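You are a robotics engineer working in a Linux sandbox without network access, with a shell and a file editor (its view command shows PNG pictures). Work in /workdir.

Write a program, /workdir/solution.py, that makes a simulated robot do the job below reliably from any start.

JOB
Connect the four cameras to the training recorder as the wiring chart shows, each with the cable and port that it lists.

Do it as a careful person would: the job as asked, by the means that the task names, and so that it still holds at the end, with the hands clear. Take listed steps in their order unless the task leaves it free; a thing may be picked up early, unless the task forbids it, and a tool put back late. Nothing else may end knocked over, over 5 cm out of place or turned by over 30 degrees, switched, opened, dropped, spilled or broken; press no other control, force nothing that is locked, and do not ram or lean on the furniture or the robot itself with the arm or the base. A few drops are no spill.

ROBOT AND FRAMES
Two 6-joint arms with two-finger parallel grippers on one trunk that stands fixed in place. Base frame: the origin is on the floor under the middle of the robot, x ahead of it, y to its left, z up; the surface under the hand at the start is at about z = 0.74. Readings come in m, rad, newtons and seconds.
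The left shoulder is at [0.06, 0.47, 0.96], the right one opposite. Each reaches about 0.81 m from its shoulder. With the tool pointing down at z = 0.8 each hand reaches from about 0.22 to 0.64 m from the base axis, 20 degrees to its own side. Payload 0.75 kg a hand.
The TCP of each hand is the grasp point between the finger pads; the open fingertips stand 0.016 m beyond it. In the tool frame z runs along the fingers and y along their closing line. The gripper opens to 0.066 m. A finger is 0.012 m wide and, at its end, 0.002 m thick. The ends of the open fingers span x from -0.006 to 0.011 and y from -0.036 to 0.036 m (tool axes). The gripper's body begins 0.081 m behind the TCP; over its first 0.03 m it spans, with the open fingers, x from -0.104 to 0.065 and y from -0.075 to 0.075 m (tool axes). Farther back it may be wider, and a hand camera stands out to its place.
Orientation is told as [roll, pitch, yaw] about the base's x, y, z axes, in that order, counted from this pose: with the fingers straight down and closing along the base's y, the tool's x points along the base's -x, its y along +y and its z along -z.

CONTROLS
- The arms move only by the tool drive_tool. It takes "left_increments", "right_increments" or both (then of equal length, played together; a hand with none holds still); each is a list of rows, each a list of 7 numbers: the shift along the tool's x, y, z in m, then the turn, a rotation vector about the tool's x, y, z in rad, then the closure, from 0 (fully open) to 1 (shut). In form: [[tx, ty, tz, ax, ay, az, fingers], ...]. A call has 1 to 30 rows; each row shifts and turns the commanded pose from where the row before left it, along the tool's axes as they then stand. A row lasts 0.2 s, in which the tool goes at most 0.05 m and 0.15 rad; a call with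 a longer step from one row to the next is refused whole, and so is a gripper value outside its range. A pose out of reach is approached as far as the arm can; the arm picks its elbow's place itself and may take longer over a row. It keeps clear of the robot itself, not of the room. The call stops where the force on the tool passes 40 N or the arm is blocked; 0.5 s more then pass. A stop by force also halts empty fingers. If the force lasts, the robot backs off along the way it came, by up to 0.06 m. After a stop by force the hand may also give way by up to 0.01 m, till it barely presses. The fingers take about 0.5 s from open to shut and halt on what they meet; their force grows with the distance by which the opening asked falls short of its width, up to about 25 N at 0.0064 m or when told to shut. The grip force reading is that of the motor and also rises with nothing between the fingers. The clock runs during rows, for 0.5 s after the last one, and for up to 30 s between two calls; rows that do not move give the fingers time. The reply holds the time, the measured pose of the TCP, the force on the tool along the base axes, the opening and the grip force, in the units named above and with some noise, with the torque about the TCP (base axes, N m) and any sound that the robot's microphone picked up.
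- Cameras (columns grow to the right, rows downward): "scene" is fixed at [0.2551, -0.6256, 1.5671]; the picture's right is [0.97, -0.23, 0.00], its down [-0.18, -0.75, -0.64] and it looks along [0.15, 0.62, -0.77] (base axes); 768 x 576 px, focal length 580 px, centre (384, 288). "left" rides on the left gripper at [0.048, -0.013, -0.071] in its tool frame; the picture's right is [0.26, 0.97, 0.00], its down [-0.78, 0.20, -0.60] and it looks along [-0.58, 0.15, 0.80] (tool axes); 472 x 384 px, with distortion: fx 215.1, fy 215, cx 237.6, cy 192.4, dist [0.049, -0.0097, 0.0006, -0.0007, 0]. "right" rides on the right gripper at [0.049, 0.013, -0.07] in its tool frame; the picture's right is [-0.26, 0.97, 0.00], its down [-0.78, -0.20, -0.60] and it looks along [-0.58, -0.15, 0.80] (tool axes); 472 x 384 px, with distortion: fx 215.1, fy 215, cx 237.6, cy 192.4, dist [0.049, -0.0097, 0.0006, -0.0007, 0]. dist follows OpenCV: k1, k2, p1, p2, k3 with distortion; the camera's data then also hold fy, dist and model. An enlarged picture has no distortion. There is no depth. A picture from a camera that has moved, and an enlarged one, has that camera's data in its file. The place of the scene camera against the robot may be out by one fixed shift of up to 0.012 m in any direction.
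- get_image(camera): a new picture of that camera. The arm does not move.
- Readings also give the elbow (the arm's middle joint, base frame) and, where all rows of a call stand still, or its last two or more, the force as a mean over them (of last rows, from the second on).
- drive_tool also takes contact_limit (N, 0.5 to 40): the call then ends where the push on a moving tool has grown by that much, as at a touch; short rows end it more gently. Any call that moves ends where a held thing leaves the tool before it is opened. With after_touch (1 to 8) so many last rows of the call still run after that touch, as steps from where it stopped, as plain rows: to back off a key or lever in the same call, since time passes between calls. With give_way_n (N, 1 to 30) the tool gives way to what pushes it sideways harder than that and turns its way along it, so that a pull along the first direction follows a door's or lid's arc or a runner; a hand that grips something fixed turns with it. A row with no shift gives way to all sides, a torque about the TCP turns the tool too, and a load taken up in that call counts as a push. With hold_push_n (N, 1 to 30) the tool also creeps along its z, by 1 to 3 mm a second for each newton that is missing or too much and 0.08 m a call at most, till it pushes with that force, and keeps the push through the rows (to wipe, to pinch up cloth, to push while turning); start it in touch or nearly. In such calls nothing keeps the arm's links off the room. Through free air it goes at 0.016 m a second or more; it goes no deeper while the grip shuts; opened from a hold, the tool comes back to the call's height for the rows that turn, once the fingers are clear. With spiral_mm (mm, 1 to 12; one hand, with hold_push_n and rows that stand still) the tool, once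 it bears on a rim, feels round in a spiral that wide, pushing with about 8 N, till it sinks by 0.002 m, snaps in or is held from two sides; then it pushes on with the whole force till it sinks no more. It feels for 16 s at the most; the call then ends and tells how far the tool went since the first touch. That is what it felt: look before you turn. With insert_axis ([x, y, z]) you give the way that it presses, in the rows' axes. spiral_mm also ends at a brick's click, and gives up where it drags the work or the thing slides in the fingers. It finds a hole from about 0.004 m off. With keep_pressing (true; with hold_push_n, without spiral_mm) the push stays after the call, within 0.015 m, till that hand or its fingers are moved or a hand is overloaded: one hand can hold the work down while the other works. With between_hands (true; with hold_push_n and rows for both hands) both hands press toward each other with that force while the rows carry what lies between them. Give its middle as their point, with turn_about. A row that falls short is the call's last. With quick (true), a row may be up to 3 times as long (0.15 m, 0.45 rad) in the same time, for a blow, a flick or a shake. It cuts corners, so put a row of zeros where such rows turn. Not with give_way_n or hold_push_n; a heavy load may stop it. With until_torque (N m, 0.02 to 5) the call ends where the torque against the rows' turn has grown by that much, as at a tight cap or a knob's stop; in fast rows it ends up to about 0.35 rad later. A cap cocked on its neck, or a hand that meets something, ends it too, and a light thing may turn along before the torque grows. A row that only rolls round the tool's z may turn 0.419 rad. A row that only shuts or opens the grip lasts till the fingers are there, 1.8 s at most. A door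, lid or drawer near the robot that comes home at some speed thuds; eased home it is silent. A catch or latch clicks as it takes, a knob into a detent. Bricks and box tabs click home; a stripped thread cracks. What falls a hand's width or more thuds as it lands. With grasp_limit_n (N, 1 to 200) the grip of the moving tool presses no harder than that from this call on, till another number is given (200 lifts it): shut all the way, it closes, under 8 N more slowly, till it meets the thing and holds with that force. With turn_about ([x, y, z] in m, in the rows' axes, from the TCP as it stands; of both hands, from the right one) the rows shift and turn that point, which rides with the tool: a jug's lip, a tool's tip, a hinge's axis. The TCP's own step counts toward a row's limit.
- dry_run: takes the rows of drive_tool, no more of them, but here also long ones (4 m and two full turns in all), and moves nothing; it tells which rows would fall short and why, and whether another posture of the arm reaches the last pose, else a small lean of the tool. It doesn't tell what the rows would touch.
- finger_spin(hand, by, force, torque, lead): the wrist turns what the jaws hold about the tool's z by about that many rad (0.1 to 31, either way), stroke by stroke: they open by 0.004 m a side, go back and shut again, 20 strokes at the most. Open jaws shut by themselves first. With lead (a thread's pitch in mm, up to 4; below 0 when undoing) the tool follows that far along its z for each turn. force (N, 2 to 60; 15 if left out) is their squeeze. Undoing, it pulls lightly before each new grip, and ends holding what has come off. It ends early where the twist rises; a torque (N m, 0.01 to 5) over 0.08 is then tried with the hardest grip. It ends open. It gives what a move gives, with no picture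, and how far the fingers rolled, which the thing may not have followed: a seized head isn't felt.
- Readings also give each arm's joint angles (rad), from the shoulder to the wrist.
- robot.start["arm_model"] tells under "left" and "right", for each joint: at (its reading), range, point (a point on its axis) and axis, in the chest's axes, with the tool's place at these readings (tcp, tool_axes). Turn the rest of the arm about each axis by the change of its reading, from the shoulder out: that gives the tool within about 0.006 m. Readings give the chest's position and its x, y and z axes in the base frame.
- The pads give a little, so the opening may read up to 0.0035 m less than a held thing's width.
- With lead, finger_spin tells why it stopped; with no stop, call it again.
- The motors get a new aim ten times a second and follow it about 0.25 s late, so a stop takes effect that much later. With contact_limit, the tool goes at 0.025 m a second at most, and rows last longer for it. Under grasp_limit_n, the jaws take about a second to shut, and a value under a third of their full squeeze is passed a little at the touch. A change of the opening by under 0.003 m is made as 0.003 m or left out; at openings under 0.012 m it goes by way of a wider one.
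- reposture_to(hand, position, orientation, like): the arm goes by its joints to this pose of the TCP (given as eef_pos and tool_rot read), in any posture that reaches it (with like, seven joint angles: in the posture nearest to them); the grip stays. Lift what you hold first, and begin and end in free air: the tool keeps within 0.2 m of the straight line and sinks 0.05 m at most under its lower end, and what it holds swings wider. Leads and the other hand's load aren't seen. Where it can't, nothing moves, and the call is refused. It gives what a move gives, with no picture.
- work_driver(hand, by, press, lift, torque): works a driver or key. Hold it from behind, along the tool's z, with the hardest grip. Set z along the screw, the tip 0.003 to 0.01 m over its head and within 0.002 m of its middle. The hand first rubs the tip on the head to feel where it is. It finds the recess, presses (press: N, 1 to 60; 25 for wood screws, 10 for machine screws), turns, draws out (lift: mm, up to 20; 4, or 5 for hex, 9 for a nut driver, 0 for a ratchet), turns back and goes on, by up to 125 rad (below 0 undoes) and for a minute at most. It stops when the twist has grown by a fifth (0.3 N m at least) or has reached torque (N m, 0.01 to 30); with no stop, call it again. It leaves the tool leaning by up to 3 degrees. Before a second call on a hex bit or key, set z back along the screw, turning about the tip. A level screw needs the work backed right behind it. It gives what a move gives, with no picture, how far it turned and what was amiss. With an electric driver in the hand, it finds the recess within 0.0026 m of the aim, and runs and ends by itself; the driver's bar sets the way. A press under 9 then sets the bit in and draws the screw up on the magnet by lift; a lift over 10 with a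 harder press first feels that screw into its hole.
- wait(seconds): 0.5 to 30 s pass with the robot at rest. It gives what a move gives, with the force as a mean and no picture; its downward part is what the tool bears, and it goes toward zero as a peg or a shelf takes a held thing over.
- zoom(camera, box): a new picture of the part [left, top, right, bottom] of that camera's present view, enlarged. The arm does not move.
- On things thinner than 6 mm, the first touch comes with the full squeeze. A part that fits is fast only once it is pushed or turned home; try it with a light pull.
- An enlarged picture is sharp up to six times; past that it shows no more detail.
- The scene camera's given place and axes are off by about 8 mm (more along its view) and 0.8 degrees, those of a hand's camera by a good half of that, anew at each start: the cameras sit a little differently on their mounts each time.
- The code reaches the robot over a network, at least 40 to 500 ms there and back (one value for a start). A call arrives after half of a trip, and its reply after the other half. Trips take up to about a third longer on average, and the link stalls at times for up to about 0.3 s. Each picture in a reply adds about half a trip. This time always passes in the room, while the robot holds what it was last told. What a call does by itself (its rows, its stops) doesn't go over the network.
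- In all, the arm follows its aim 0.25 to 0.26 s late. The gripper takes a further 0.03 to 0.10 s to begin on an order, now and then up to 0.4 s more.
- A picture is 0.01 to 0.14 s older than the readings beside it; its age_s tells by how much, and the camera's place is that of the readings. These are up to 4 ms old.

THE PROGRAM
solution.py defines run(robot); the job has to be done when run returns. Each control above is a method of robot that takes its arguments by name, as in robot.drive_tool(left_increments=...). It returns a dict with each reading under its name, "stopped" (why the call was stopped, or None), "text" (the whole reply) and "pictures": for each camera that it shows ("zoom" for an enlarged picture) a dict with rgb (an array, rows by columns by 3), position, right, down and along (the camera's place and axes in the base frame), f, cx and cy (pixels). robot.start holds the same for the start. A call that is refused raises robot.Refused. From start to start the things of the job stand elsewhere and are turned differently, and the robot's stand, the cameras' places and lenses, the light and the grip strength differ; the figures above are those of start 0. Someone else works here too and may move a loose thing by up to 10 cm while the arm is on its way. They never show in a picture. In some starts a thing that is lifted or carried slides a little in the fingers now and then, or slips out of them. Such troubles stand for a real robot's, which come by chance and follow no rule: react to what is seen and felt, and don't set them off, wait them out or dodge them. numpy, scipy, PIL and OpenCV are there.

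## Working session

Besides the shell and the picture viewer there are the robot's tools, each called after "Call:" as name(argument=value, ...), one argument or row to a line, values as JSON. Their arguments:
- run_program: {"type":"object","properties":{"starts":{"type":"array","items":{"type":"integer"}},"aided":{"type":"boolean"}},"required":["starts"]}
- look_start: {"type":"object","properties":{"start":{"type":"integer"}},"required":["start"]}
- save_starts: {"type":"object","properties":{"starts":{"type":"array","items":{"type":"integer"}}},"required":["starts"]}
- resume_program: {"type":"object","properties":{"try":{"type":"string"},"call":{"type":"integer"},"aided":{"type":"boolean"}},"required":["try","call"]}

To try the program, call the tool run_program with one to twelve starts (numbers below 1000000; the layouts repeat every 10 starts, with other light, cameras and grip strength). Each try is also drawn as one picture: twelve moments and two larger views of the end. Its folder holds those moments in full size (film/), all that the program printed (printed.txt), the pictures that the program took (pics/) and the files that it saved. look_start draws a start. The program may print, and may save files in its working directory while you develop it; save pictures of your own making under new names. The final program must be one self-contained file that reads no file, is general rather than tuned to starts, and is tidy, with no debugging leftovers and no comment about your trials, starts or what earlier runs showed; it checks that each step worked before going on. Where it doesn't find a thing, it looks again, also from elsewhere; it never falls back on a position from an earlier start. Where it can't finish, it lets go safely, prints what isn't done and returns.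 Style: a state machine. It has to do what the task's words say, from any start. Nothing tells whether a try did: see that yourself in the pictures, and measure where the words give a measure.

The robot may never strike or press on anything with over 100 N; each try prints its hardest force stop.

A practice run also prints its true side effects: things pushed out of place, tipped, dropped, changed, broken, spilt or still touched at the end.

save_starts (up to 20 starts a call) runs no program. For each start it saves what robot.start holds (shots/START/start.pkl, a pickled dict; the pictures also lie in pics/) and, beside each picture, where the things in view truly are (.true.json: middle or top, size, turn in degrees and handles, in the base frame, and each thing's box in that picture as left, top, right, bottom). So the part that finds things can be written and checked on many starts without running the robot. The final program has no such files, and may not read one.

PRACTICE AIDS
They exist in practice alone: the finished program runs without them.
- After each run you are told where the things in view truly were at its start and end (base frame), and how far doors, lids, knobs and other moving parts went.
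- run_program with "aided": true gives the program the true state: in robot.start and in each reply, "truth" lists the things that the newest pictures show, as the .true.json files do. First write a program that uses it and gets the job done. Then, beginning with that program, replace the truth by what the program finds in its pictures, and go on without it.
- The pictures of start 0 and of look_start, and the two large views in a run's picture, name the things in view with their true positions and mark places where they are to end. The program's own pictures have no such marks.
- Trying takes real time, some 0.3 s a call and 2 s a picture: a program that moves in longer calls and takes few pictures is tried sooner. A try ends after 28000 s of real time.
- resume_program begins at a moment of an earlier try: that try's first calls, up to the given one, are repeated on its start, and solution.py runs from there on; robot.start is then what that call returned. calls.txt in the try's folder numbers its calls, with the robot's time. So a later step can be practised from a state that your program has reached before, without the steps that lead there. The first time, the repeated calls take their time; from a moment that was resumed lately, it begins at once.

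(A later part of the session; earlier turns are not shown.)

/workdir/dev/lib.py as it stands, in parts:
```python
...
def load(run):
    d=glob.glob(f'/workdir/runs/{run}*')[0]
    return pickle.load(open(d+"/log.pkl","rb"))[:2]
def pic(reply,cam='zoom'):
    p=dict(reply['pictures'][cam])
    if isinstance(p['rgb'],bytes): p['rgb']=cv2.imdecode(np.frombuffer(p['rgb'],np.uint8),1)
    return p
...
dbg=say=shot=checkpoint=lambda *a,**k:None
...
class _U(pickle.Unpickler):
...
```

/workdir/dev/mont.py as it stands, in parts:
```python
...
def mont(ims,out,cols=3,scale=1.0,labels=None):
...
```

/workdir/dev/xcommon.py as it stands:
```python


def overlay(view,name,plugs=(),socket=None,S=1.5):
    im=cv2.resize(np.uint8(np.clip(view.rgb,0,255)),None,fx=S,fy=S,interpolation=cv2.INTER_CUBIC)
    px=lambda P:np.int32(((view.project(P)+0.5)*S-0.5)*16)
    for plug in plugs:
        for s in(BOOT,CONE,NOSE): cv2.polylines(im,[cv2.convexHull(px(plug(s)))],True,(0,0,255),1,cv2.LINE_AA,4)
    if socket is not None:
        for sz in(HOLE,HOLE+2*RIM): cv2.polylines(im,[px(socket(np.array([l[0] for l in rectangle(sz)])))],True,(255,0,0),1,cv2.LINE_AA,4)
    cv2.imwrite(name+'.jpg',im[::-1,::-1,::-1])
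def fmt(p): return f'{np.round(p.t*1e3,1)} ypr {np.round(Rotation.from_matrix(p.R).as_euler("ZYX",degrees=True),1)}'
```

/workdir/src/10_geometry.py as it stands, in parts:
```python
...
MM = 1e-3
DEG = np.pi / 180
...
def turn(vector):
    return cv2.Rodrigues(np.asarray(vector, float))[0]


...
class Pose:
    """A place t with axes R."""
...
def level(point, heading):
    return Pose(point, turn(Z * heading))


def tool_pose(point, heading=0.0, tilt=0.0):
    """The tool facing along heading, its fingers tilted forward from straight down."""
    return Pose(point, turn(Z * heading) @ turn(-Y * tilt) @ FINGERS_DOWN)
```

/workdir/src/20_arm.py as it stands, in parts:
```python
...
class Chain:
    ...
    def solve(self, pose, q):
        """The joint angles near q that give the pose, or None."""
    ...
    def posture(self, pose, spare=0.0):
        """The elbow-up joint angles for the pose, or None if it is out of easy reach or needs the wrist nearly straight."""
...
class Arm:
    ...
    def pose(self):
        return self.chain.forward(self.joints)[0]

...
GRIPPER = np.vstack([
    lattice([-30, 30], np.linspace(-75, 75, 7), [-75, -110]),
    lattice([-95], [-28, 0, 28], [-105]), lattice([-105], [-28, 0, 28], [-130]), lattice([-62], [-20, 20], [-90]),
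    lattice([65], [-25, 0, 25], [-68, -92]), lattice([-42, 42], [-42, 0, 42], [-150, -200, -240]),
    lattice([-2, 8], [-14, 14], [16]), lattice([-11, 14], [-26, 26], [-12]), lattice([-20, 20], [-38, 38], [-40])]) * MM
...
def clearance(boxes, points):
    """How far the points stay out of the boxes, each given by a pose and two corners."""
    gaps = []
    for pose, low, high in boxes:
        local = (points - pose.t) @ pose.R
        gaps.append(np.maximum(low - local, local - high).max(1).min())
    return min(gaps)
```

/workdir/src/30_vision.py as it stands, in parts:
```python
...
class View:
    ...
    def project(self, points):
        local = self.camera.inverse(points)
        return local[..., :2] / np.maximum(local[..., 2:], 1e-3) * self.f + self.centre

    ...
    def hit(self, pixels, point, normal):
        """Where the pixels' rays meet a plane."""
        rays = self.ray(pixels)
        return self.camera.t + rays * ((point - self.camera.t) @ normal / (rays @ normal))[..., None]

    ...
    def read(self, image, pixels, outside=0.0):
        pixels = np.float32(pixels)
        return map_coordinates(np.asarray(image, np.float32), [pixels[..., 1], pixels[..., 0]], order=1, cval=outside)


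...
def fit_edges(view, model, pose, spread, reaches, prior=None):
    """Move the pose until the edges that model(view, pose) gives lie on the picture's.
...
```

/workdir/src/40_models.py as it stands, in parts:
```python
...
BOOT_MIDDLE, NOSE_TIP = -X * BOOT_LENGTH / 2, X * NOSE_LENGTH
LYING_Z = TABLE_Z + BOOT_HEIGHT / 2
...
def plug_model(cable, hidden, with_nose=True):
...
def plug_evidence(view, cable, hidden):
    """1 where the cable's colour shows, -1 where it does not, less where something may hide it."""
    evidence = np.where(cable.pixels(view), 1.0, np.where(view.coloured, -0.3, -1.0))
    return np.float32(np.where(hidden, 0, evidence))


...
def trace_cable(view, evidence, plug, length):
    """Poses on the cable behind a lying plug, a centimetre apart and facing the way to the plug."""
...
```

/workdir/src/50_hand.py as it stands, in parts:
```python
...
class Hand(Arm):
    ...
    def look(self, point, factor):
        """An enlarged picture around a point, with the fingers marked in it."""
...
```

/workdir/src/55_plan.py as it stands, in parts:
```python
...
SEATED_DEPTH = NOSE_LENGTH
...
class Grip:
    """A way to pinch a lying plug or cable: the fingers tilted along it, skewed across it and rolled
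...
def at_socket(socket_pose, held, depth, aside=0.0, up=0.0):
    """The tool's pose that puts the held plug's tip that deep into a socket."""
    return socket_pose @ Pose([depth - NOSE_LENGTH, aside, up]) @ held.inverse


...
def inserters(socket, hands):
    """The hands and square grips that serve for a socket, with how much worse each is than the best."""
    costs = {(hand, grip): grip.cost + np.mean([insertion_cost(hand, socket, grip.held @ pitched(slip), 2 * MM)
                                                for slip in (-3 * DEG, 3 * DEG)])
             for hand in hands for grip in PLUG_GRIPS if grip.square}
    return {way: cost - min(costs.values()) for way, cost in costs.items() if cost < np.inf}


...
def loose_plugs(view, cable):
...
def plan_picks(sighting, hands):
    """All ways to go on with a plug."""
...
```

```bash
cd /workdir && grep -v "cpu" runs/031_start104/dbg.txt | awk -F'[][]' '$2>=761 && $2<=880' | cut -c1-190 | head -70; cat dev/mont.py
```

```text
[761] ## pick the purple cable's recorder port left (8, 0, 0) direct [0.373 0.064] 100 -34.5
[763] grasp the purple cable's recorder port (8, 0, 0) True [373.4  59.2 745.5] ypr [100.   0.   0.]
[765] lying 0.9 1 117 0.81 [373.8  59.3 746.2] ypr [101.6   0.6   0.4]
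[765] opening 0.01985 -0.003 0.03025862
[767] lying 0.88 1 140 0.77 [373.8  59.7 746.1] ypr [101.5   0.7   0.5]
[771] down [ 0.3  2.3 -0.4 -0.5 -0.9  0.6]
[772] width 0.0128
[774] held 120 0.69 [-3.4 -0.1 -0.2] ypr [-0.  -0.1  0.4] w 0.0128
[774] held 120 0.69 [-3.4 -0.1 -0.2] ypr [-0.  -0.1  0.4] w 0.0128
[777] held 81 1.0 [-3.6 -0.1  0. ] ypr [ 0.4 -0.2 -0.2] w 0.0128
[777] socket 0.88 103 1.0 [471.   78.3 771.5] ypr [0.6 0.1 0. ] tip [-29.1  -4.3  -4.6]
[777] reconciled 51 rms 0.56 last [ 0.7 -0.  -0.4  0.   0.1 -0.2] [-1.5 -0.1  0.   2.8 -0.3  0.4 -0.4  0.2 -0. ]
[779] socket 0.88 102 0.9 [471.3  78.2 771.4] ypr [0.6 0.2 0. ] tip [-10.8  -4.1  -3.6]
[779] reconciled 52 rms 0.56 last [ 0.8 -0.1 -0.6  0.   0.3 -0.2] [-1.5 -0.1 -0.   2.8 -0.3  0.4 -0.4  0.2 -0. ]
[783] enter [-4.  -1.7  3.1] [ 0.2 -0.3  1.5] [0.2 0.2 1.6] [3.7 0.1 1. ]
[784] shove 5 [ 6.5 -0.   1.1] [0.4 0.2 0. ] [-20.8, 17.1, 4.1]
[785] shove 6 [7.7 0.2 0.7] [ 0.4  0.3 -0.1] [-24.3, 18.6, 4.4]
[786] shove 10 [10.3  0.2  1. ] [ 0.6  0.  -0.3] [-29.0, 18.9, 3.5]
[787]    [stopped] stopped in row 7 (left hand): the force on the tool passed its limit at 40 N (the readings are from after the stop); the commanded pose is now the mea
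[787] shove 11 [10.2  0.   1. ] [ 0.6  0.1 -0.3] [2.4, -3.2, 3.3]
[788] shove 15 [10.5  0.2  1. ] [ 0.1 -0.3 -0.2] [-28.4, 8.7, 0.5]
[789]    [stopped] stopped in row 6 (left hand): the force on the tool passed its limit at 40 N (the readings are from after the stop); the commanded pose is now the mea
[789] shove 19 [10.3 -0.   1.2] [ 0.1 -0.2 -0.2] [1.5, -3.5, 3.0]
[790]    [stopped] stopped in row 6 (left hand): the force on the tool passed its limit at 40 N (the readings are from after the stop); the commanded pose is now the mea
[790] shove 23 [10.3 -0.   1.2] [ 0.1 -0.2 -0.2] [1.7, -2.7, 3.0]
[791]    [stopped] stopped in row 5 (left hand): the force on the tool passed its limit at 40 N (the readings are from after the stop); the commanded pose is now the mea
[791] shove 27 [10.3 -0.   1.2] [ 0.2 -0.3 -0.2] [2.2, -3.6, 3.3]
[792] ## not home [10.3  0.1  1.2]
[794] shove -5 [9.5 0.1 1.2] [-0.8 -0.3 -0.3] [25.2, -19.8, -10.4]
[795] shove -9 [-6. -6.  1.] [-0.5  1.  -1.2] [6.4, -6.5, -5.6]
[799] held 90 1.0 [-2.5  0.3 -1.2] ypr [ 0.4 -0.7 -0.5] w 0.0128
[799] socket 0.9 107 1.0 [470.5  78.3 771.8] ypr [0.6 0.1 0.1] tip [-21.9  -6.1   1.7]
[799] reconciled 53 rms 0.56 last [ 0.1  0.  -0.2  0.1  0.1 -0.3] [-1.5 -0.1  0.   2.8 -0.3  0.5 -0.4  0.2 -0. ]
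[801] socket 0.89 71 0.99 [468.2  77.4 774. ] ypr [ 0.8  0.3 -0.1] tip [-7.6 -4.   2.5]
[801] reconciled 54 rms 0.58 last [-2.  -0.7  1.9 -0.   0.3 -0.1] [-1.5 -0.  -0.   2.8 -0.3  0.4 -0.4  0.2 -0. ]
[807] enter [-2.6 -0.9  6.2] [ 1.6 -0.1  4.8] [3.  0.3 5.3] [ 3.1 -2.2  1.8] [ 4.4  1.5 -2.1] [ 5.8  1.4 -2.5]
[808] shove 5 [ 9.4  1.4 -2.6] [-0.1 -0.2 -0. ] [-14.2, 9.8, 2.2]
[809] shove 6 [11.2  1.4 -2.8] [-0.  -0.2  0.2] [-22.2, 16.4, 4.1]
[810] shove 7 [11.6  1.5 -2.8] [0.1 0.1 0.5] [-14.0, 5.4, 5.0]
[811] shove 11 [14.6  1.5 -2.9] [ 0.1 -0.4 -0.3] [-28.7, 18.9, 3.0]
[812]    [stopped] stopped in row 4 (left hand): the force on the tool passed its limit at 40 N (the readings are from after the stop); the commanded pose is now the mea
[812] shove 12 [14.5  1.4 -2.8] [ 0.3 -0.2 -0.4] [4.6, -6.5, 4.0]
[813] shove 16 [14.7  1.6 -3. ] [ 0.4 -0.2 -0.3] [-26.4, 9.7, 4.8]
[814]    [stopped] stopped in row 7 (left hand): the force on the tool passed its limit at 40 N (the readings are from after the stop); the commanded pose is now the mea
[814] shove 20 [14.5  1.4 -2.8] [ 0.5 -0.3 -0.4] [3.0, -4.2, 4.6]
[815]    [stopped] stopped in row 5 (left hand): the force on the tool passed its limit at 40 N (the readings are from after the stop); the commanded pose is now the mea
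[815] shove 24 [14.5  1.4 -2.7] [ 0.5 -0.4 -0.4] [3.5, -4.2, 4.7]
[816]    [stopped] stopped in row 4 (left hand): the force on the tool passed its limit at 40 N (the readings are from after the stop); the commanded pose is now the mea
[816] shove 28 [14.5  1.4 -2.7] [ 0.6 -0.4 -0.5] [4.2, -4.6, 4.2]
[817] ## not home [14.3  1.4 -2.7]
[819] shove -5 [13.8  1.3 -2.4] [-0.1 -0.3  0.5] [12.1, -4.9, -5.6]
[820] shove -9 [12.2  1.3 -2.2] [-0.4 -0.1  0.6] [17.4, -6.9, -4.2]
[821] shove -10 [-6.5 -8.  -4.3] [-0.1  1.5 -0.6] [3.1, -2.3, -1.6]
[825] held 80 1.0 [-2.7  0.2 -0.9] ypr [ 0.3 -0.9 -0.9] w 0.0128
[825] socket 0.86 128 1.0 [470.9  78.4 771.7] ypr [0.7 0.1 0. ] tip [-29.5  -7.   -6.3]
[825] reconciled 55 rms 0.58 last [ 0.3  0.2 -0.2  0.   0.1 -0.1] [-1.5 -0.1 -0.   2.8 -0.3  0.4 -0.4  0.2 -0. ]
[827] socket 0.88 92 0.93 [471.1  78.3 771.6] ypr [0.6 0.3 0. ] tip [-12.4  -2.9  -2.4]
[827] reconciled 56 rms 0.57 last [ 0.5  0.1 -0.3  0.   0.3 -0.2] [-1.5 -0.1 -0.   2.8 -0.3  0.4 -0.4  0.2 -0. ]
[832] enter [-2.2 -0.6  5.1] [-0.2  0.3  3. ] [-0.1  0.3  2.9] [ 1.6 -0.1 -0. ] [3.5 0.1 0. ]
[833] shove 5 [ 7.5  0.2 -0.1] [0.1 0.  0.3] [-3.1, -4.2, 4.4]
[834] shove 6 [ 8.3  0.1 -0.2] [0.3 0.2 0.4] [-25.3, 20.0, 4.5]
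[835] shove 10 [11.   0.4 -0.2] [ 0.3 -0.1 -0.4] [-22.0, 13.0, 2.2]
[836]    [stopped] stopped in row 6 (left hand): the force on the tool passed its limit at 40 N (the readings are from after the stop); the commanded pose is now the mea
[836] shove 11 [11.1  0.3 -0.2] [ 0.7  0.3 -0.7] [3.5, -4.0, 4.7]
[837]    [stopped] stopped in row 6 (left hand): the force on the tool passed its limit at 40 N (the readings are from after the stop); the commanded pose is now the mea
[837] shove 15 [11.1  0.3 -0.3] [ 0.8  0.4 -0.7] [5.0, -4.1, 3.8]
[838] shove 19 [11.4  0.3 -0.5] [ 0.8  0.2 -0.6] [-27.8, 5.8, 10.0]
[839]    [stopped] stopped in row 6 (left hand): the force on the tool passed its limit at 40 N (the readings are from after the stop); the commanded pose is now the mea
[839] shove 23 [11.   0.2 -0.2] [ 0.8  0.3 -0.6] [2.6, -2.8, 2.4]
[840]    [stopped] stopped in row 6 (left hand): the force on the tool passed its limit at 40 N (the readings are from after the stop); the commanded pose is now the mea
import sys,numpy as np
from PIL import Image,ImageDraw
def mont(ims,out,cols=3,scale=1.0,labels=None):
    ims=[Image.fromarray(np.ascontiguousarray(i)) if isinstance(i,np.ndarray) else i for i in ims]
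    ims=[i.convert('RGB').resize((int(i.width*scale),int(i.height*scale)),Image.LANCZOS) for i in ims]
    w=max(i.width for i in ims);h=max(i.height for i in ims)
    M=Image.new('RGB',(w*cols,h*((len(ims)+cols-1)//cols)))
    for k,i in enumerate(ims):
        M.paste(i,(w*(k%cols),h*(k//cols)))
        if labels: ImageDraw.Draw(M).text((w*(k%cols)+3,h*(k//cols)+3),str(labels[k]),fill=(255,255,0))
    M.save(out)
if __name__=='__main__':
    out,cols,scale,rot=sys.argv[1:5]
    fs=sys.argv[5:]
    mont([Image.open(f).rotate(int(rot)) for f in fs],out,int(cols),float(scale),[f.split('/')[-1] for f in fs])
```

```bash
cd /workdir && python3 dev/mont.py /tmp/m.png 4 0.5 0 runs/031_start104/v/{0163_hover,0165_lying,0167_lying,0174_held}.jpg runs/031_start103/v/$(ls runs/031_start103/v | awk -F_ '$1>=573 && $1<=590' | grep -v survey | head -1) $(ls runs/031_start103/v/* | awk -F'/' '{split($4,a,"_"); if (a[1]>=575 && a[1]<=610 && $4 !~ /survey/) print}' | head -7)
```

```text
(no output)
```

View /tmp/m.png

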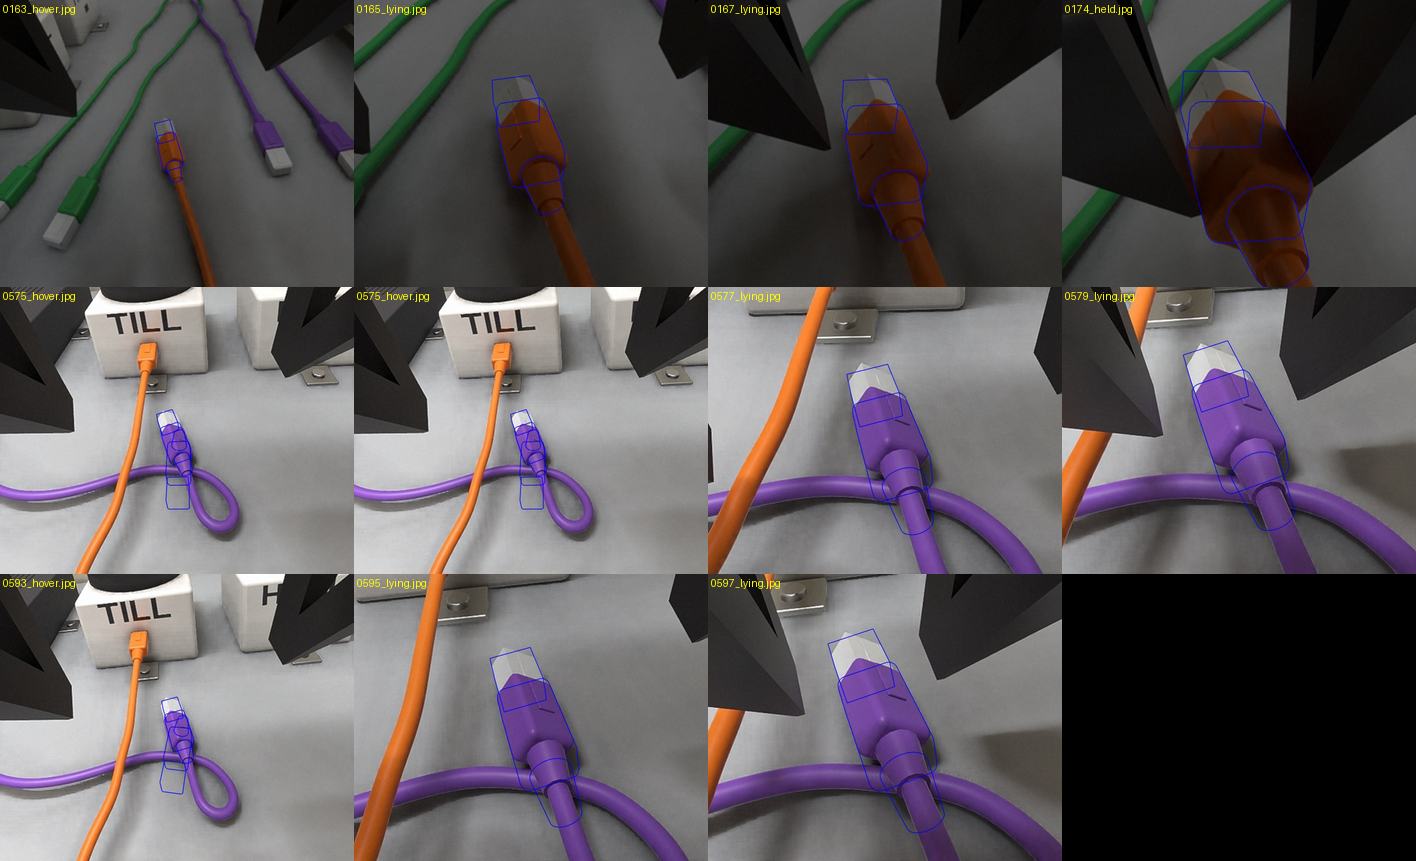

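```bash
cd /workdir && cp -r src dev/src_ctx6 && cat > dev/b1.py <<'E'
exec(open('/workdir/dev/lib.py').read())
ims=[];lab=[]
for run,idx in (('031_start104',(167,767,765)),('031_start103',(579,597,577))):
    start,log=load(run)
    for i in idx:
        rgb=pic(log[i-1][3])['rgb'][::-1,::-1].astype(float)
        rgb=np.uint8(np.clip(rgb*(150/np.median(rgb)),0,255))
        ims.append(rgb[40:340,110:380]); lab.append(f'{run[-3:]} {i}')
mont(ims,'/tmp/m.png',3,1.7,lab)
E
python3 dev/b1.py
```

```text
(no output)
```

View /tmp/m.png

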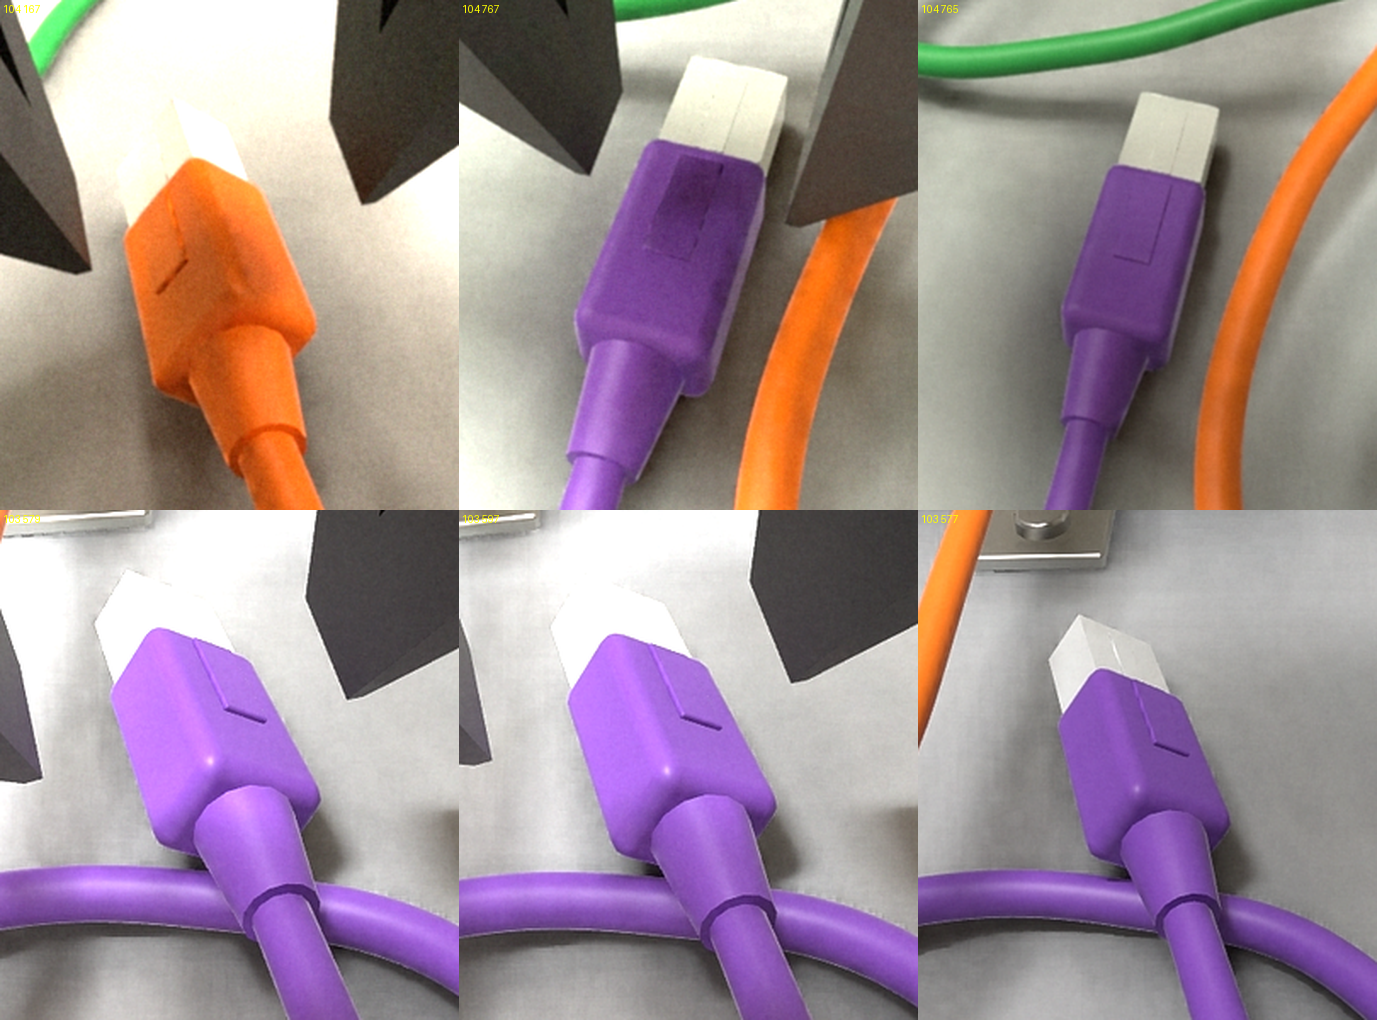

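```bash
cd /workdir && cat >> dev/lib.py <<'E'
class Replay:
    """view(i): the View of call i with the calibration of the last snapshot before it; .job is that snapshot."""
    def __init__(s,run):
        s.dir=glob.glob(f'/workdir/runs/{run}*')[0]
        s.start,s.log,s.snaps=pickle.load(open(s.dir+'/log.pkl','rb'))
        s.lines=[(int(l[1:l.index(']')]),l[l.index(']')+1:].strip()) for l in open(s.dir+'/dbg.txt') if l.startswith('[')]
        s.base=s.lines[0][0] if s.lines[0][1].startswith('-- survey') or s.lines[0][1].startswith('-- inspect') else 0
    def zoom(s,camera,box): return {'pictures':{'zoom':pic(s.e[3])}}
    def view(s,i):
        k=max(k for k in s.snaps if k<=i); s.job=_U(_io.BytesIO(s.snaps[k][1])).load()
        rd=s.job.hand.readings
        for e in s.log[k-s.base:i-s.base]:
            if e[0]!='zoom': rd.update(e[3])
        s.e=s.log[i-1-s.base]; s.hand=[h for h in s.job.hands if h.side==s.e[2]['camera']][0]; s.hand.robot=s
        return s.hand.look(np.array([.4,0,.75]),2)
    def cable(s,i):
        import re
        t=[t for n,t in s.lines if n<=i and re.match(r'## (pick|tug)|grasp',t)][-1]
        return [c for c in s.job.cables if c.name in t][0]
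def unfmt(t):
    import re
    a,b=[np.array(x.split(),float) for x in re.findall(r'\[([^\]]*)\]',t)[-2:]]
    return Pose(a/1e3,Rotation.from_euler('ZYX',b,degrees=True).as_matrix())
E
cat > dev/b2.py <<'E'
exec(open('/workdir/dev/lib.py').read())
import time
for run,idx in (('031_start104',(146,165,167,188,540,542,563,565,765,767)),('031_start103',(477,479,488,490,512,577,579,711,713,758))):
    R=Replay(run)
    for i in idx:
        t=[t for n,t in R.lines if n==i and t.startswith('lying')]
        if not t: print(i,'none'); continue
        v=R.view(i); c=R.cable(i); p=unfmt(t[0]); model=plug_model(c,v.fingers)
        out=[]; t0=time.time()
        mid=v.hit(v.project(p(BOOT_MIDDLE)),Z*(LYING_Z+2*MM),Z)
        for roll in (0,30,-30,60,-60,90):
            s=level(mid,p.heading)@Pose(R=turn(X*roll*DEG))@Pose(-BOOT_MIDDLE)
            f=fit_edges(v,model,s,[0.01]*3+[0.3,0.08,0.2],(14,10,7,5,3,2,2))
            e=Rotation.from_matrix(f.pose.R).as_euler('ZYX',degrees=True)
            out.append(f'{f.count:3d} {f.share:.2f} r{e[2]:4.0f} z{f.pose(BOOT_MIDDLE)[2]*1e3-740:3.0f}')
        print(i,t[0].split()[4],'|',' | '.join(out),round(time.time()-t0,1))
E
python3 dev/b2.py
```

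```text
146 0.53 |  87 0.63 r  23 z  9 |  90 0.65 r  23 z  9 | 131 0.95 r -45 z  8 |  84 0.62 r  31 z  8 | 131 0.95 r -45 z  8 | 131 0.95 r 135 z  8 0.2
165 0.52 |  81 0.59 r  19 z 10 |  85 0.62 r  22 z  9 | 116 0.86 r -46 z  9 |  70 0.53 r  35 z  9 | 116 0.86 r -47 z  9 | 118 0.86 r 133 z  9 0.2
167 0.54 | 101 0.62 r  21 z  9 | 101 0.62 r  22 z  9 | 143 0.88 r -46 z  9 |  72 0.46 r  42 z 10 | 143 0.88 r -46 z  9 | 143 0.88 r 134 z  9 0.2
188 0.53 |  84 0.60 r  18 z 10 |  89 0.64 r  22 z  9 | 124 0.87 r -46 z  9 |  90 0.63 r  45 z 11 | 124 0.87 r -47 z  9 | 123 0.87 r 133 z  9 0.2
540 0.62 |  86 0.68 r  15 z  8 |  84 0.67 r  16 z  8 | 126 1.00 r -54 z  8 |  62 0.51 r  48 z 10 | 125 1.00 r -54 z  8 | 125 1.00 r 125 z  8 0.2
542 0.59 |  96 0.62 r  14 z  9 |  95 0.62 r  14 z  9 | 155 1.00 r -55 z  9 |  71 0.47 r  46 z 10 | 155 1.00 r -55 z  9 | 156 1.00 r 125 z  9 0.1
563 0.54 |  85 0.62 r  18 z 10 |  88 0.66 r  23 z  9 | 122 0.90 r -45 z  9 |  88 0.66 r  25 z  9 | 122 0.90 r -45 z  9 | 122 0.90 r 135 z  9 0.1
565 0.49 |  89 0.57 r  21 z  9 |  94 0.61 r  24 z  9 | 142 0.90 r -45 z  9 |  79 0.51 r  33 z  9 | 143 0.90 r -45 z  9 | 143 0.90 r 135 z  9 0.1
765 0.81 | 117 0.81 r   0 z  6 |  96 0.67 r  11 z  7 | 117 0.81 r   0 z  6 |  84 0.58 r  74 z  5 |  81 0.56 r -58 z  7 |  83 0.57 r  74 z  5 0.1
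767 0.77 | 141 0.77 r   0 z  6 |  88 0.49 r  22 z  8 | 141 0.77 r   0 z  6 | 105 0.56 r  69 z  6 |  86 0.46 r -47 z  7 | 103 0.56 r  70 z  6 0.1
477 none
479 0.34 |  66 0.41 r  20 z  7 |  89 0.56 r  34 z  8 |  97 0.64 r -41 z  6 | 102 0.65 r  33 z  7 |  72 0.41 r -44 z  3 |  57 0.39 r 114 z  0 0.1
488 none
490 none
512 0.56 |  77 0.49 r  14 z  7 | 147 0.99 r  50 z 10 |  94 0.64 r -30 z  7 | 147 1.00 r  50 z 10 |  86 0.55 r -58 z  7 |  85 0.57 r 118 z  9 0.1
577 0.45 |  76 0.51 r  13 z  9 | 131 0.91 r  38 z  8 |  80 0.57 r -32 z  8 | 131 0.91 r  38 z  8 |  88 0.62 r -53 z  8 |  38 0.25 r 103 z 15 0.2
579 0.39 | 113 0.68 r  34 z  8 | 152 0.91 r  38 z  9 |  95 0.58 r -32 z  9 | 152 0.91 r  38 z  9 |  98 0.59 r -51 z  7 |  70 0.42 r 111 z 11 0.2
711 0.6 | 112 0.67 r -17 z 13 | 164 0.98 r  35 z 12 | 124 0.73 r -33 z 12 | 164 0.98 r  35 z 12 | 123 0.74 r -34 z 12 |  57 0.39 r  81 z 16 0.2
713 0.44 | 132 0.62 r -22 z 14 | 189 0.86 r  35 z 13 | 147 0.68 r -33 z 13 | 189 0.86 r  35 z 13 | 143 0.66 r -35 z 13 |  94 0.47 r 128 z 14 0.2
758 0.62 | 109 0.64 r -19 z 13 | 166 0.96 r  35 z 12 | 127 0.73 r -34 z 12 | 166 0.96 r  35 z 12 | 127 0.73 r -33 z 12 |  58 0.41 r  82 z 18 0.2
```

```bash
cd /workdir && grep -v "cpu" runs/031_start103/dbg.txt | awk -F'[][]' '$2>=380 && $2<=414' | cut -c1-260 | head -30; f(){ ls runs/$1/v/* | awk -F'/' -v a=$2 -v b=$3 '{split($4,x,"_"); if (x[1]+0>=a && x[1]+0<=b) print}'; }; python3 dev/mont.py /tmp/m.png 4 0.5 0 $(f 031_start103 57 62 | head -2) $(f 031_start103 300 308 | tail -2) $(f 031_start103 385 416 | head -8)
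```

```text
[380] survey left -0.11 []
[382] survey left 0.34 []
[384] survey left 0.55 []
[387] survey right -0.34 []
[389] survey right -0.55 []
[391] survey right 0 [('purple', 0.87, 0.193, -0.063, -176)]
[392] ## pick the purple cable's recorder port left (25, 15, 0) direct [ 0.193 -0.063] -176 -14.6
[394] grasp the purple cable's recorder port (25, 0, 0) True [185.7 -70.4 745.5] ypr [-172.    0.    0.]
[396] lying 0.81 2 147 0.93 [189.4 -66.7 751.8] ypr [-173.9   -2.1   10.2]
[396] opening 0.01985 0.006 0.10763274
[398] lying 0.78 1 133 0.93 [189.4 -66.7 752. ] ypr [-173.8   -1.8   10.4]
[401] down [-0.2  0.1 -0.3  0.5 -2.1  2.2]
[402] width 0.0128
[404] held 127 0.78 [ 5.8  0.3 -2. ] ypr [ 0.7 -0.2  0. ] w 0.0128
[405]    [stopped] stopped in row 3 (left hand): the force on the tool passed its limit at 40 N (the readings are from after the stop); the commanded pose is now the mea
[405] ## give up
[405] ## lay down  [290.  100.  745.5] ypr [105.   0.   0.]
[406]    [stopped] stopped in row 7 (left hand): the force on the tool passed its limit at 40 N (the readings are from after the stop); the commanded pose is now the mea
[406] ## let go
[412] survey left 0.11 []
[414] survey left -0.11 [('purple', 0.59, 0.183, -0.061, -168)]
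[414] ## pick the purple cable's recorder port left (25, 0, 0) direct [ 0.183 -0.061] -168 -37.5
```

View /tmp/m.png

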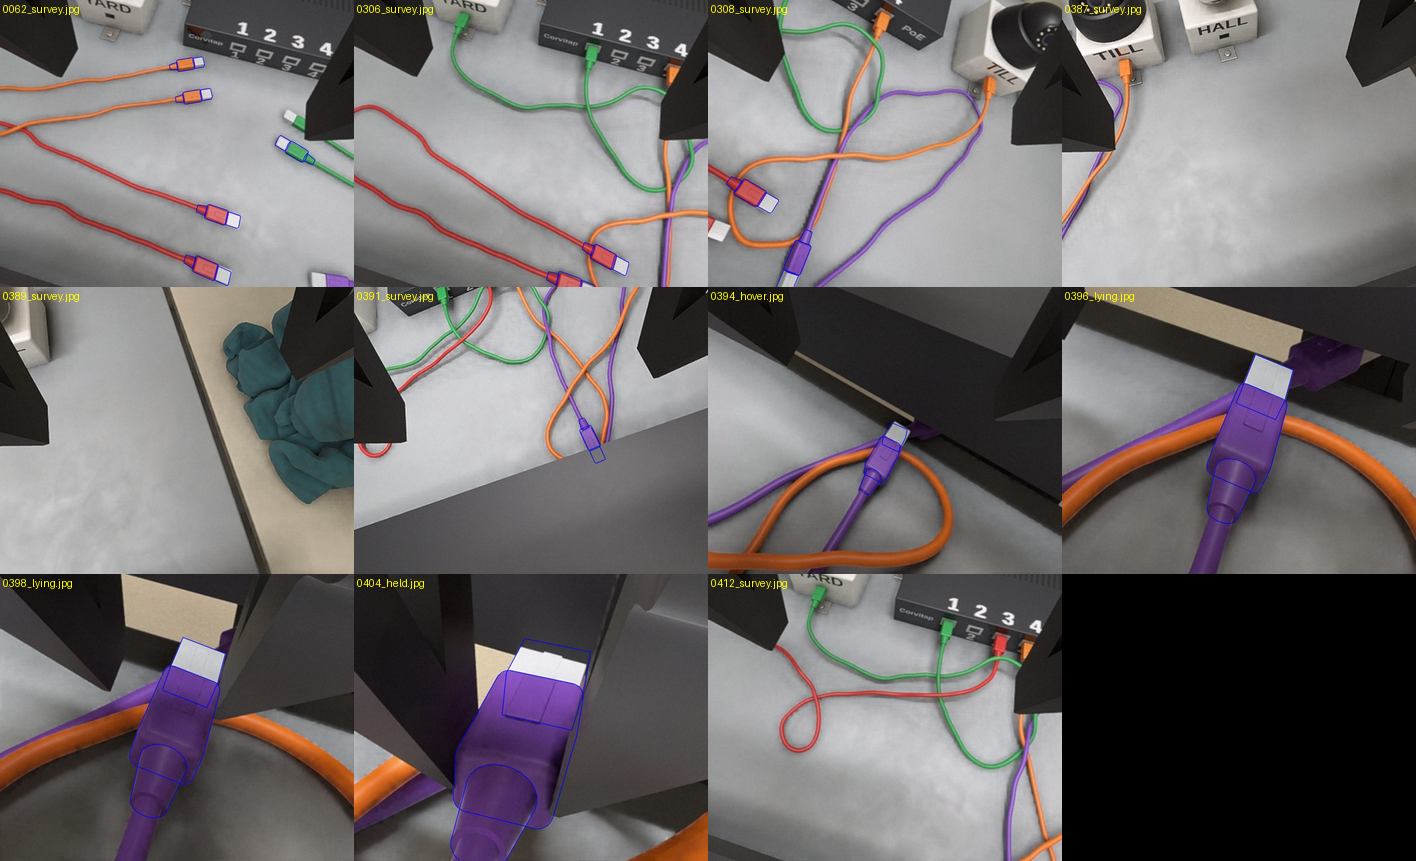

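```bash
cd /workdir && python3 dev/brief.py 031_start101 | cut -c1-130 | head -24; python3 dev/brief.py 031_start102 | cut -c1-130 | head -16; grep -n "survey " runs/031_start101/dbg.txt | tail -30 | cut -c1-150 | awk 'NR%2==0' | head -14
```

```text
== 031_start101
68 Gp L (8,0,0) d [.334 .018] 92 g l e HOME
101 Gc L (25,0,0) d [.277 .071] 72 g l e HOME
138 Op L (25,0,0) r [.341 .102] -56 g l >(39.-6.-6.)
160 Op R (25,15,0) d [.379 -.048] -64 g l e HOME
194 Oc L (25,0,0) r [.306 .079] -44
196 tug Oc L 1 (8,0,0) [.307 .078] -44. w.0036 >(37.-4.-45.)
215 Oc R (25,0,0) d [.339 -.085] -56 g l e HOME
251 Rp L (32,-15,0) d [.241 .114] -88 g
266 Rp L (40,-15,0) d [.239 .108] -88 g
281 tug Rp L 1 (8,0,-12) [.239 .107] -88. w.0039 >(29.14.-75.)
299 Rp L (32,0,0) d [.26 .14] -88 g
314 Rp L (32,0,0) d [.26 .14] -88 g l e HOME
371 tug Pp R 12 (8,0,0) [.181 -.011] 128. w.0041 >(35.14.9.)
390 Pp L (25,0,0) d [.235 .045] 168 g l e HOME
440 tug Pc R 18 (8,0,0) [.461 .087] 2. w.0027 >(35.-28.-9.) INSPECT
== 031_start102
62 Op L (8,0,0) r [.409 .109] -116 g l >(29.-6.-9.)
84 Oc R (25,30,0) d [.283 -.062] -108 g l e HOME
126 Oc L (25,0,0) r [.393 .604] -132
136 Oc L (25,0,0) r [.394 .601] -128
146 tug Oc L 1 (8,0,0) [.395 .6 ] -144.
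156 tug Oc L 3 (8,0,-12) [.395 .601] -148.
166 Oc L (25,0,0) r [.393 .6 ] -128
176 tug Oc L 1 (8,0,0) [.395 .6 ] -144.
185 Oc R (40,-54,0) d [.451 .056] 100
187 Oc R (-20,0,0) r [.447 -.033] -172
202 tug Oc L 3 (8,0,-12) [.395 .602] -148.
212 Oc L (25,0,0) r [.395 .6 ] -128
222 tug Oc L 1 (8,0,-12) [.395 .6 ] -148.
232 tug Oc L 3 (8,0,-12) [.395 .602] -148.
242 Oc L (25,0,0) r [.395 .6 ] -128
404:[531] survey right -0.25 []
406:[533] -- survey t 837 cpu 36
408:[537] survey right 0.11 [('red', 0.61, 0.43, -0.048, -48)]
410:[541] survey right -0.55 []
412:[546] survey left 0.55 []
414:[550] survey left 0 [('red', 0.65, 0.424, -0.054, -52)]
416:[554] survey left 0.25 []
418:[559] survey right -0.25 []
420:[561] survey right -0.11 [('red', 0.53, 0.368, 0.01, 180)]
422:[565] survey right -0.34 []
424:[570] survey left 0.34 []
426:[574] survey left 0 [('red', 0.56, 0.373, -0.004, 176)]
428:[578] survey left 0.25 []
430:[583] survey right -0.25 []
```

```bash
cd /workdir && f(){ ls runs/$1/v/* | awk -F'/' -v a=$2 -v b=$3 '{split($4,x,"_"); if (x[1]+0>=a && x[1]+0<=b) print}'; }; python3 dev/mont.py /tmp/m.png 4 0.5 0 $(f 031_start101 245 251 | head -2) $(f 031_start101 537 537) $(f 031_start101 550 550) $(f 031_start101 559 561)  $(f 031_start102 84 86 | head -2) $(f 031_start102 112 128 | awk 'NR==1||NR==2||NR==4||NR==8')
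```

```text
(no output)
```

View /tmp/m.png

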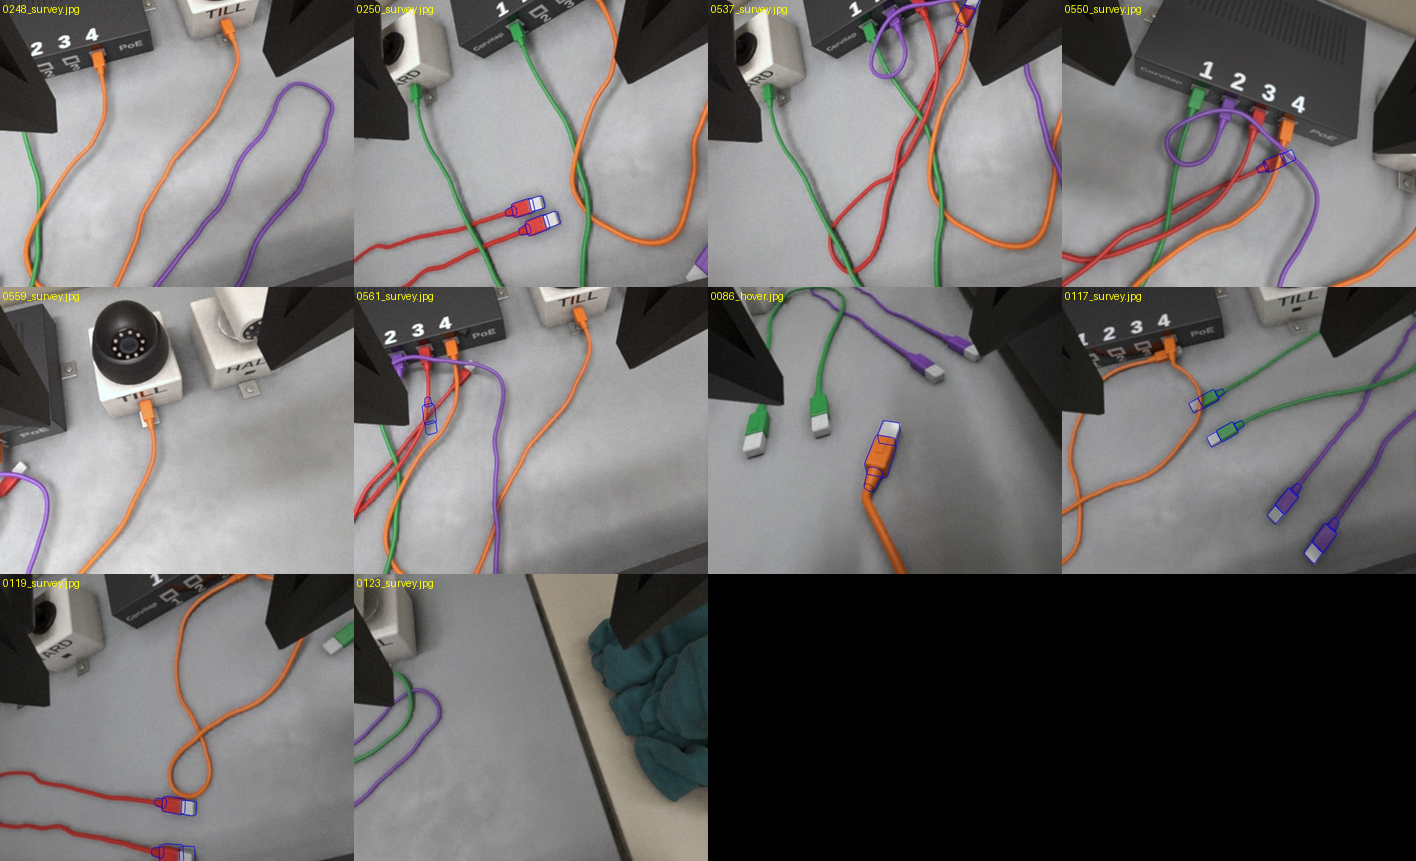

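```bash
cd /workdir && cat > dev/b3.py <<'E'
exec(open('/workdir/dev/lib.py').read())
np.set_printoptions(precision=3)
R=Replay('031_start103')
for i in list(range(402,408))+list(range(425,433)):
    e=R.log[i-1]
    if e[0]=='zoom': continue
    q=e[3]; print(i,len(e[2].get('left_increments',[])),q['left_eef_pos'],np.round(np.array(q['left_tool_rot'])/DEG),q['left_ft_force'],q['left_width'],(q['stopped'] or '')[:20],q['left_joint angles'], q['left_elbow'])
R=Replay('031_start101')
for i in (537,550):
    v=R.view(i); c=[c for c in R.job.cables if c.name=='red'][0]
    for s in loose_plugs(v,c):
        tr=trace_cable(v,plug_evidence(v,c,v.fingers),s.pose,20)
        print(i,fmt(s.pose),len(tr),len(plan_picks(s,R.job.hands)),[ (k.name,len(inserters(k,R.job.hands)),k.setbacks) for k in c.open_sockets])
print([fmt(s.pose) for s in R.job.sockets])
E
python3 dev/b3.py | cut -c1-220
```

```text
402 5 [0.2109, -0.0625, 0.7715] [  -1.  -28. -170.] [-1.6, 3.5, 3.1] 0.0128  [1.133, 1.073, 0.0, 0.848, 0.471, 1.396, -1.967] [0.184, 0.2059, 1.0509]
403 5 [0.2095, -0.0617, 0.7919] [  -1.  -28. -170.] [12.1, -24.8, -10.4] 0.0128  [1.136, 1.038, 0.0, 0.845, 0.464, 1.436, -1.944] [0.1819, 0.2081, 1.0612]
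405 30 [0.2079, -0.0575, 0.793] [  -3.  -28. -169.] [-4.6, 10.1, 0.9] 0.0128 stopped in row 3 (le [1.136, 1.037, 0.0, 0.846, 0.459, 1.457, -1.93] [0.1819, 0.2081, 1.0612]
406 30 [0.2063, -0.0458, 0.8001] [ -11.  -27. -160.] [-3.8, 8.7, -0.7] 0.0129 stopped in row 7 (le [1.133, 1.031, 0.0, 0.838, 0.445, 1.532, -1.789] [0.1821, 0.209, 1.0628]
407 3 [0.2059, -0.0478, 0.8001] [ -10.  -28. -161.] [5.1, -9.8, 0.2] 0.0179  [1.133, 1.031, 0.0, 0.838, 0.452, 1.524, -1.798] [0.1821, 0.209, 1.0628]
425 5 [0.2034, -0.0531, 0.7692] [  -1.  -30. -164.] [1.6, -2.5, 3.2] 0.0129  [1.126, 1.0, 0.0, 1.014, 0.524, 1.292, -1.941] [0.1832, 0.2129, 1.072]
426 5 [0.2024, -0.0503, 0.7887] [  -2.  -30. -164.] [-2.6, 2.5, -8.7] 0.0129  [1.124, 0.96, 0.0, 1.025, 0.518, 1.328, -1.923] [0.181, 0.217, 1.0827]
428 30 [0.201, -0.04, 0.7944] [  -7.  -30. -161.] [6.2, -13.1, -1.0] 0.0129 stopped in row 5 (le [1.121, 0.958, 0.0, 1.014, 0.503, 1.395, -1.876] [0.182, 0.218, 1.0841]
429 30 [0.204, -0.0266, 0.8027] [ -15.  -26. -150.] [4.0, -5.6, -0.6] 0.0129 stopped in row 7 (le [1.115, 0.944, 0.0, 1.011, 0.466, 1.466, -1.684] [0.1821, 0.2199, 1.0871]
430 3 [0.2029, -0.0277, 0.8031] [ -15.  -27. -150.] [-1.8, 3.7, 0.3] 0.018  [1.115, 0.944, 0.0, 1.011, 0.473, 1.463, -1.688] [0.1821, 0.2199, 1.0871]
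431 3 [0.2029, -0.0278, 0.8031] [ -15.  -27. -150.] [-1.9, 3.9, 0.9] 0.024  [1.115, 0.946, 0.0, 1.011, 0.473, 1.463, -1.688] [0.1821, 0.2199, 1.0871]
432 4 [0.2015, -0.0254, 0.8198] [ -16.  -27. -150.] [-1.3, 3.1, -6.6] 0.024  [1.115, 0.922, 0.0, 1.002, 0.473, 1.506, -1.665] [0.181, 0.2231, 1.094]
537 [429.9 -47.9 745.5] ypr [-48.   0.   0.] 21 0 [("the red cable's camera", 0, {'left': 0, 'right': 0})]
550 [424.2 -54.  745.5] ypr [-52.   0.   0.] 20 0 [("the red cable's camera", 0, {'left': 0, 'right': 0})]
['[ 464.9 -357.6  772. ] ypr [0.4 0.  0. ]', '[460.9  30.7 772. ] ypr [0.3 0.  0. ]', '[ 463.1 -221.7  772. ] ypr [0.4 0.  0. ]', '[461.3 -40.6 772. ] ypr [0.3 0.  0. ]', '[461.  247.4 772. ] ypr [0.3 0.  0. ]', '[460.4 
```

```bash
cd /workdir && cat > dev/b4.py <<'E'
exec(open('/workdir/dev/lib.py').read())
np.set_printoptions(precision=2)
R=Replay('031_start101'); R.view(537); J=R.job
s=[s for s in J.sockets if 'red' in s.name and not s.framed][0]; h=J.hands[0]
print(fmt(s.pose),h.chain.limits.T)
for tilt in (-5,8,17,25,32,40,50):
    g=Grip(tilt)
    for d in (SEATED_DEPTH,-0.04):
        p=at_socket(s.pose,g.held,d)
        q=h.chain.solve(p,h.chain.posture(tool_pose([0.35,0.3,0.85])))
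        print(tilt,d,'gap',round(clearance(h.obstacles,p(GRIPPER))*1e3,1),h.chain.posture(p,2*MM),q)
E
python3 dev/b4.py | cut -c1-200
```

```text
[461.2 381.6 772. ] ypr [0.3 0.  0. ] [[-3.05 -1.82  0.03 -3.05 -1.83 -3.05]
 [ 3.05  1.22  3.11  3.05  2.2   3.05]]
-5 0.0135 gap -23.9 [0.21 0.53 1.8  0.02 0.9  0.2 ] [0.21 0.53 1.8  0.02 0.9  0.2 ]
-5 -0.04 gap -16.0 [0.24 0.41 2.03 0.03 0.79 0.23] [0.24 0.41 2.03 0.03 0.79 0.23]
8 0.0135 gap -16.4 [ 0.24  0.42  2.01 -0.06  0.58  0.29] [ 0.24  0.42  2.01 -0.06  0.58  0.29]
8 -0.04 gap 7.5 [ 0.28  0.31  2.22 -0.08  0.48  0.36] [ 0.28  0.31  2.21 -0.08  0.48  0.36]
17 0.0135 gap -1.3 [ 0.26  0.37  2.14 -0.23  0.35  0.47] [ 0.26  0.37  2.14 -0.22  0.36  0.47]
17 -0.04 gap 23.5 [ 0.31  0.27  2.34 -0.35  0.27  0.64] [ 0.31  0.27  2.34 -0.35  0.27  0.64]
25 0.0135 gap 3.4 [ 0.29  0.34  2.25 -0.76  0.18  1.02] [ 0.29  0.34  2.25 -0.75  0.18  1.01]
25 -0.04 gap 30.9 [ 0.35  0.25  2.44 -1.29  0.15  1.61] [ 0.35  0.25  2.44 -1.29  0.15  1.6 ]
32 0.0135 gap 4.7 None [ 0.31  0.34  2.33 -1.96  0.18  2.23]
32 -0.04 gap 38.2 None [ 0.38  0.26  2.52 -2.23  0.25  2.58]
40 0.0135 gap 7.8 None [ 0.34  0.37  2.42 -2.51  0.37  2.81]
40 -0.04 gap 52.0 None [ 0.42  0.3   2.59 -2.53  0.48  2.92]
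50 0.0135 gap 8.4 None [ 0.38  0.44  2.49 -2.67  0.68  3.02]
50 -0.04 gap 16.2 None [ 0.48  0.41  2.66 -2.63  0.81  3.1 ]
```

```bash
cd /workdir && ls runs/031_start101 | head -20; ls runs/031_start101/film | head -20; tail -5 runs/031_start101/printed.txt | cut -c1-300; tail -4 runs/031_start101/calls.txt | cut -c1-200; grep -v cpu runs/031_start101/dbg.txt | awk -F'[][]' '$2>=440 && $2<=462' | cut -c1-170 | head
```

```text
calls.txt
dbg.txt
film
film.png
log.pkl
pics
printed.txt
solution.py
v
00_0s.png
01_42s.png
02_83s.png
03_116s.png
04_165s.png
05_230s.png
06_318s.png
07_438s.png
08_605s.png
09_706s.png
10_827s.png
11_947s.png
Not done: the purple cable's camera is not connected.
Not done: the red cable's camera is not connected.
603 942.3 s drive_tool
604 942.5 s zoom
605 946.1 s drive_tool
606 947.2 s drive_tool
[440] survey right 0 [('purple', 0.51, 0.461, 0.087, 108), ('red', 0.74, 0.427, -0.052, -52)]
[440] ## tug the purple cable's camera right 18 (8, 0, 0) [0.461 0.087] [420.3 -97.3 745.5] ypr [20.  0.  0.] -56.5
[448] tug width 0.0027 [ 0.7 -0.9 -1.6 -1.   1.4 -3.7]
[449] ## lay down  [ 350.  -280.   745.5] ypr [-90.   0.   0.]
[451] ## let go
[457] survey right -0.11 [('red', 0.56, 0.361, 0.016, -64)]
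[459] survey right 0.11 [('purple', 0.51, 0.456, 0.088, 116), ('red', 0.69, 0.429, -0.049, -52)]
[461] survey right -0.34 []
```

```bash
cd /workdir && python3 dev/mont.py /tmp/m.png 2 0.9 0 runs/031_start101/film/{09_706s,11_947s}.png
```

```text
(no output)
```

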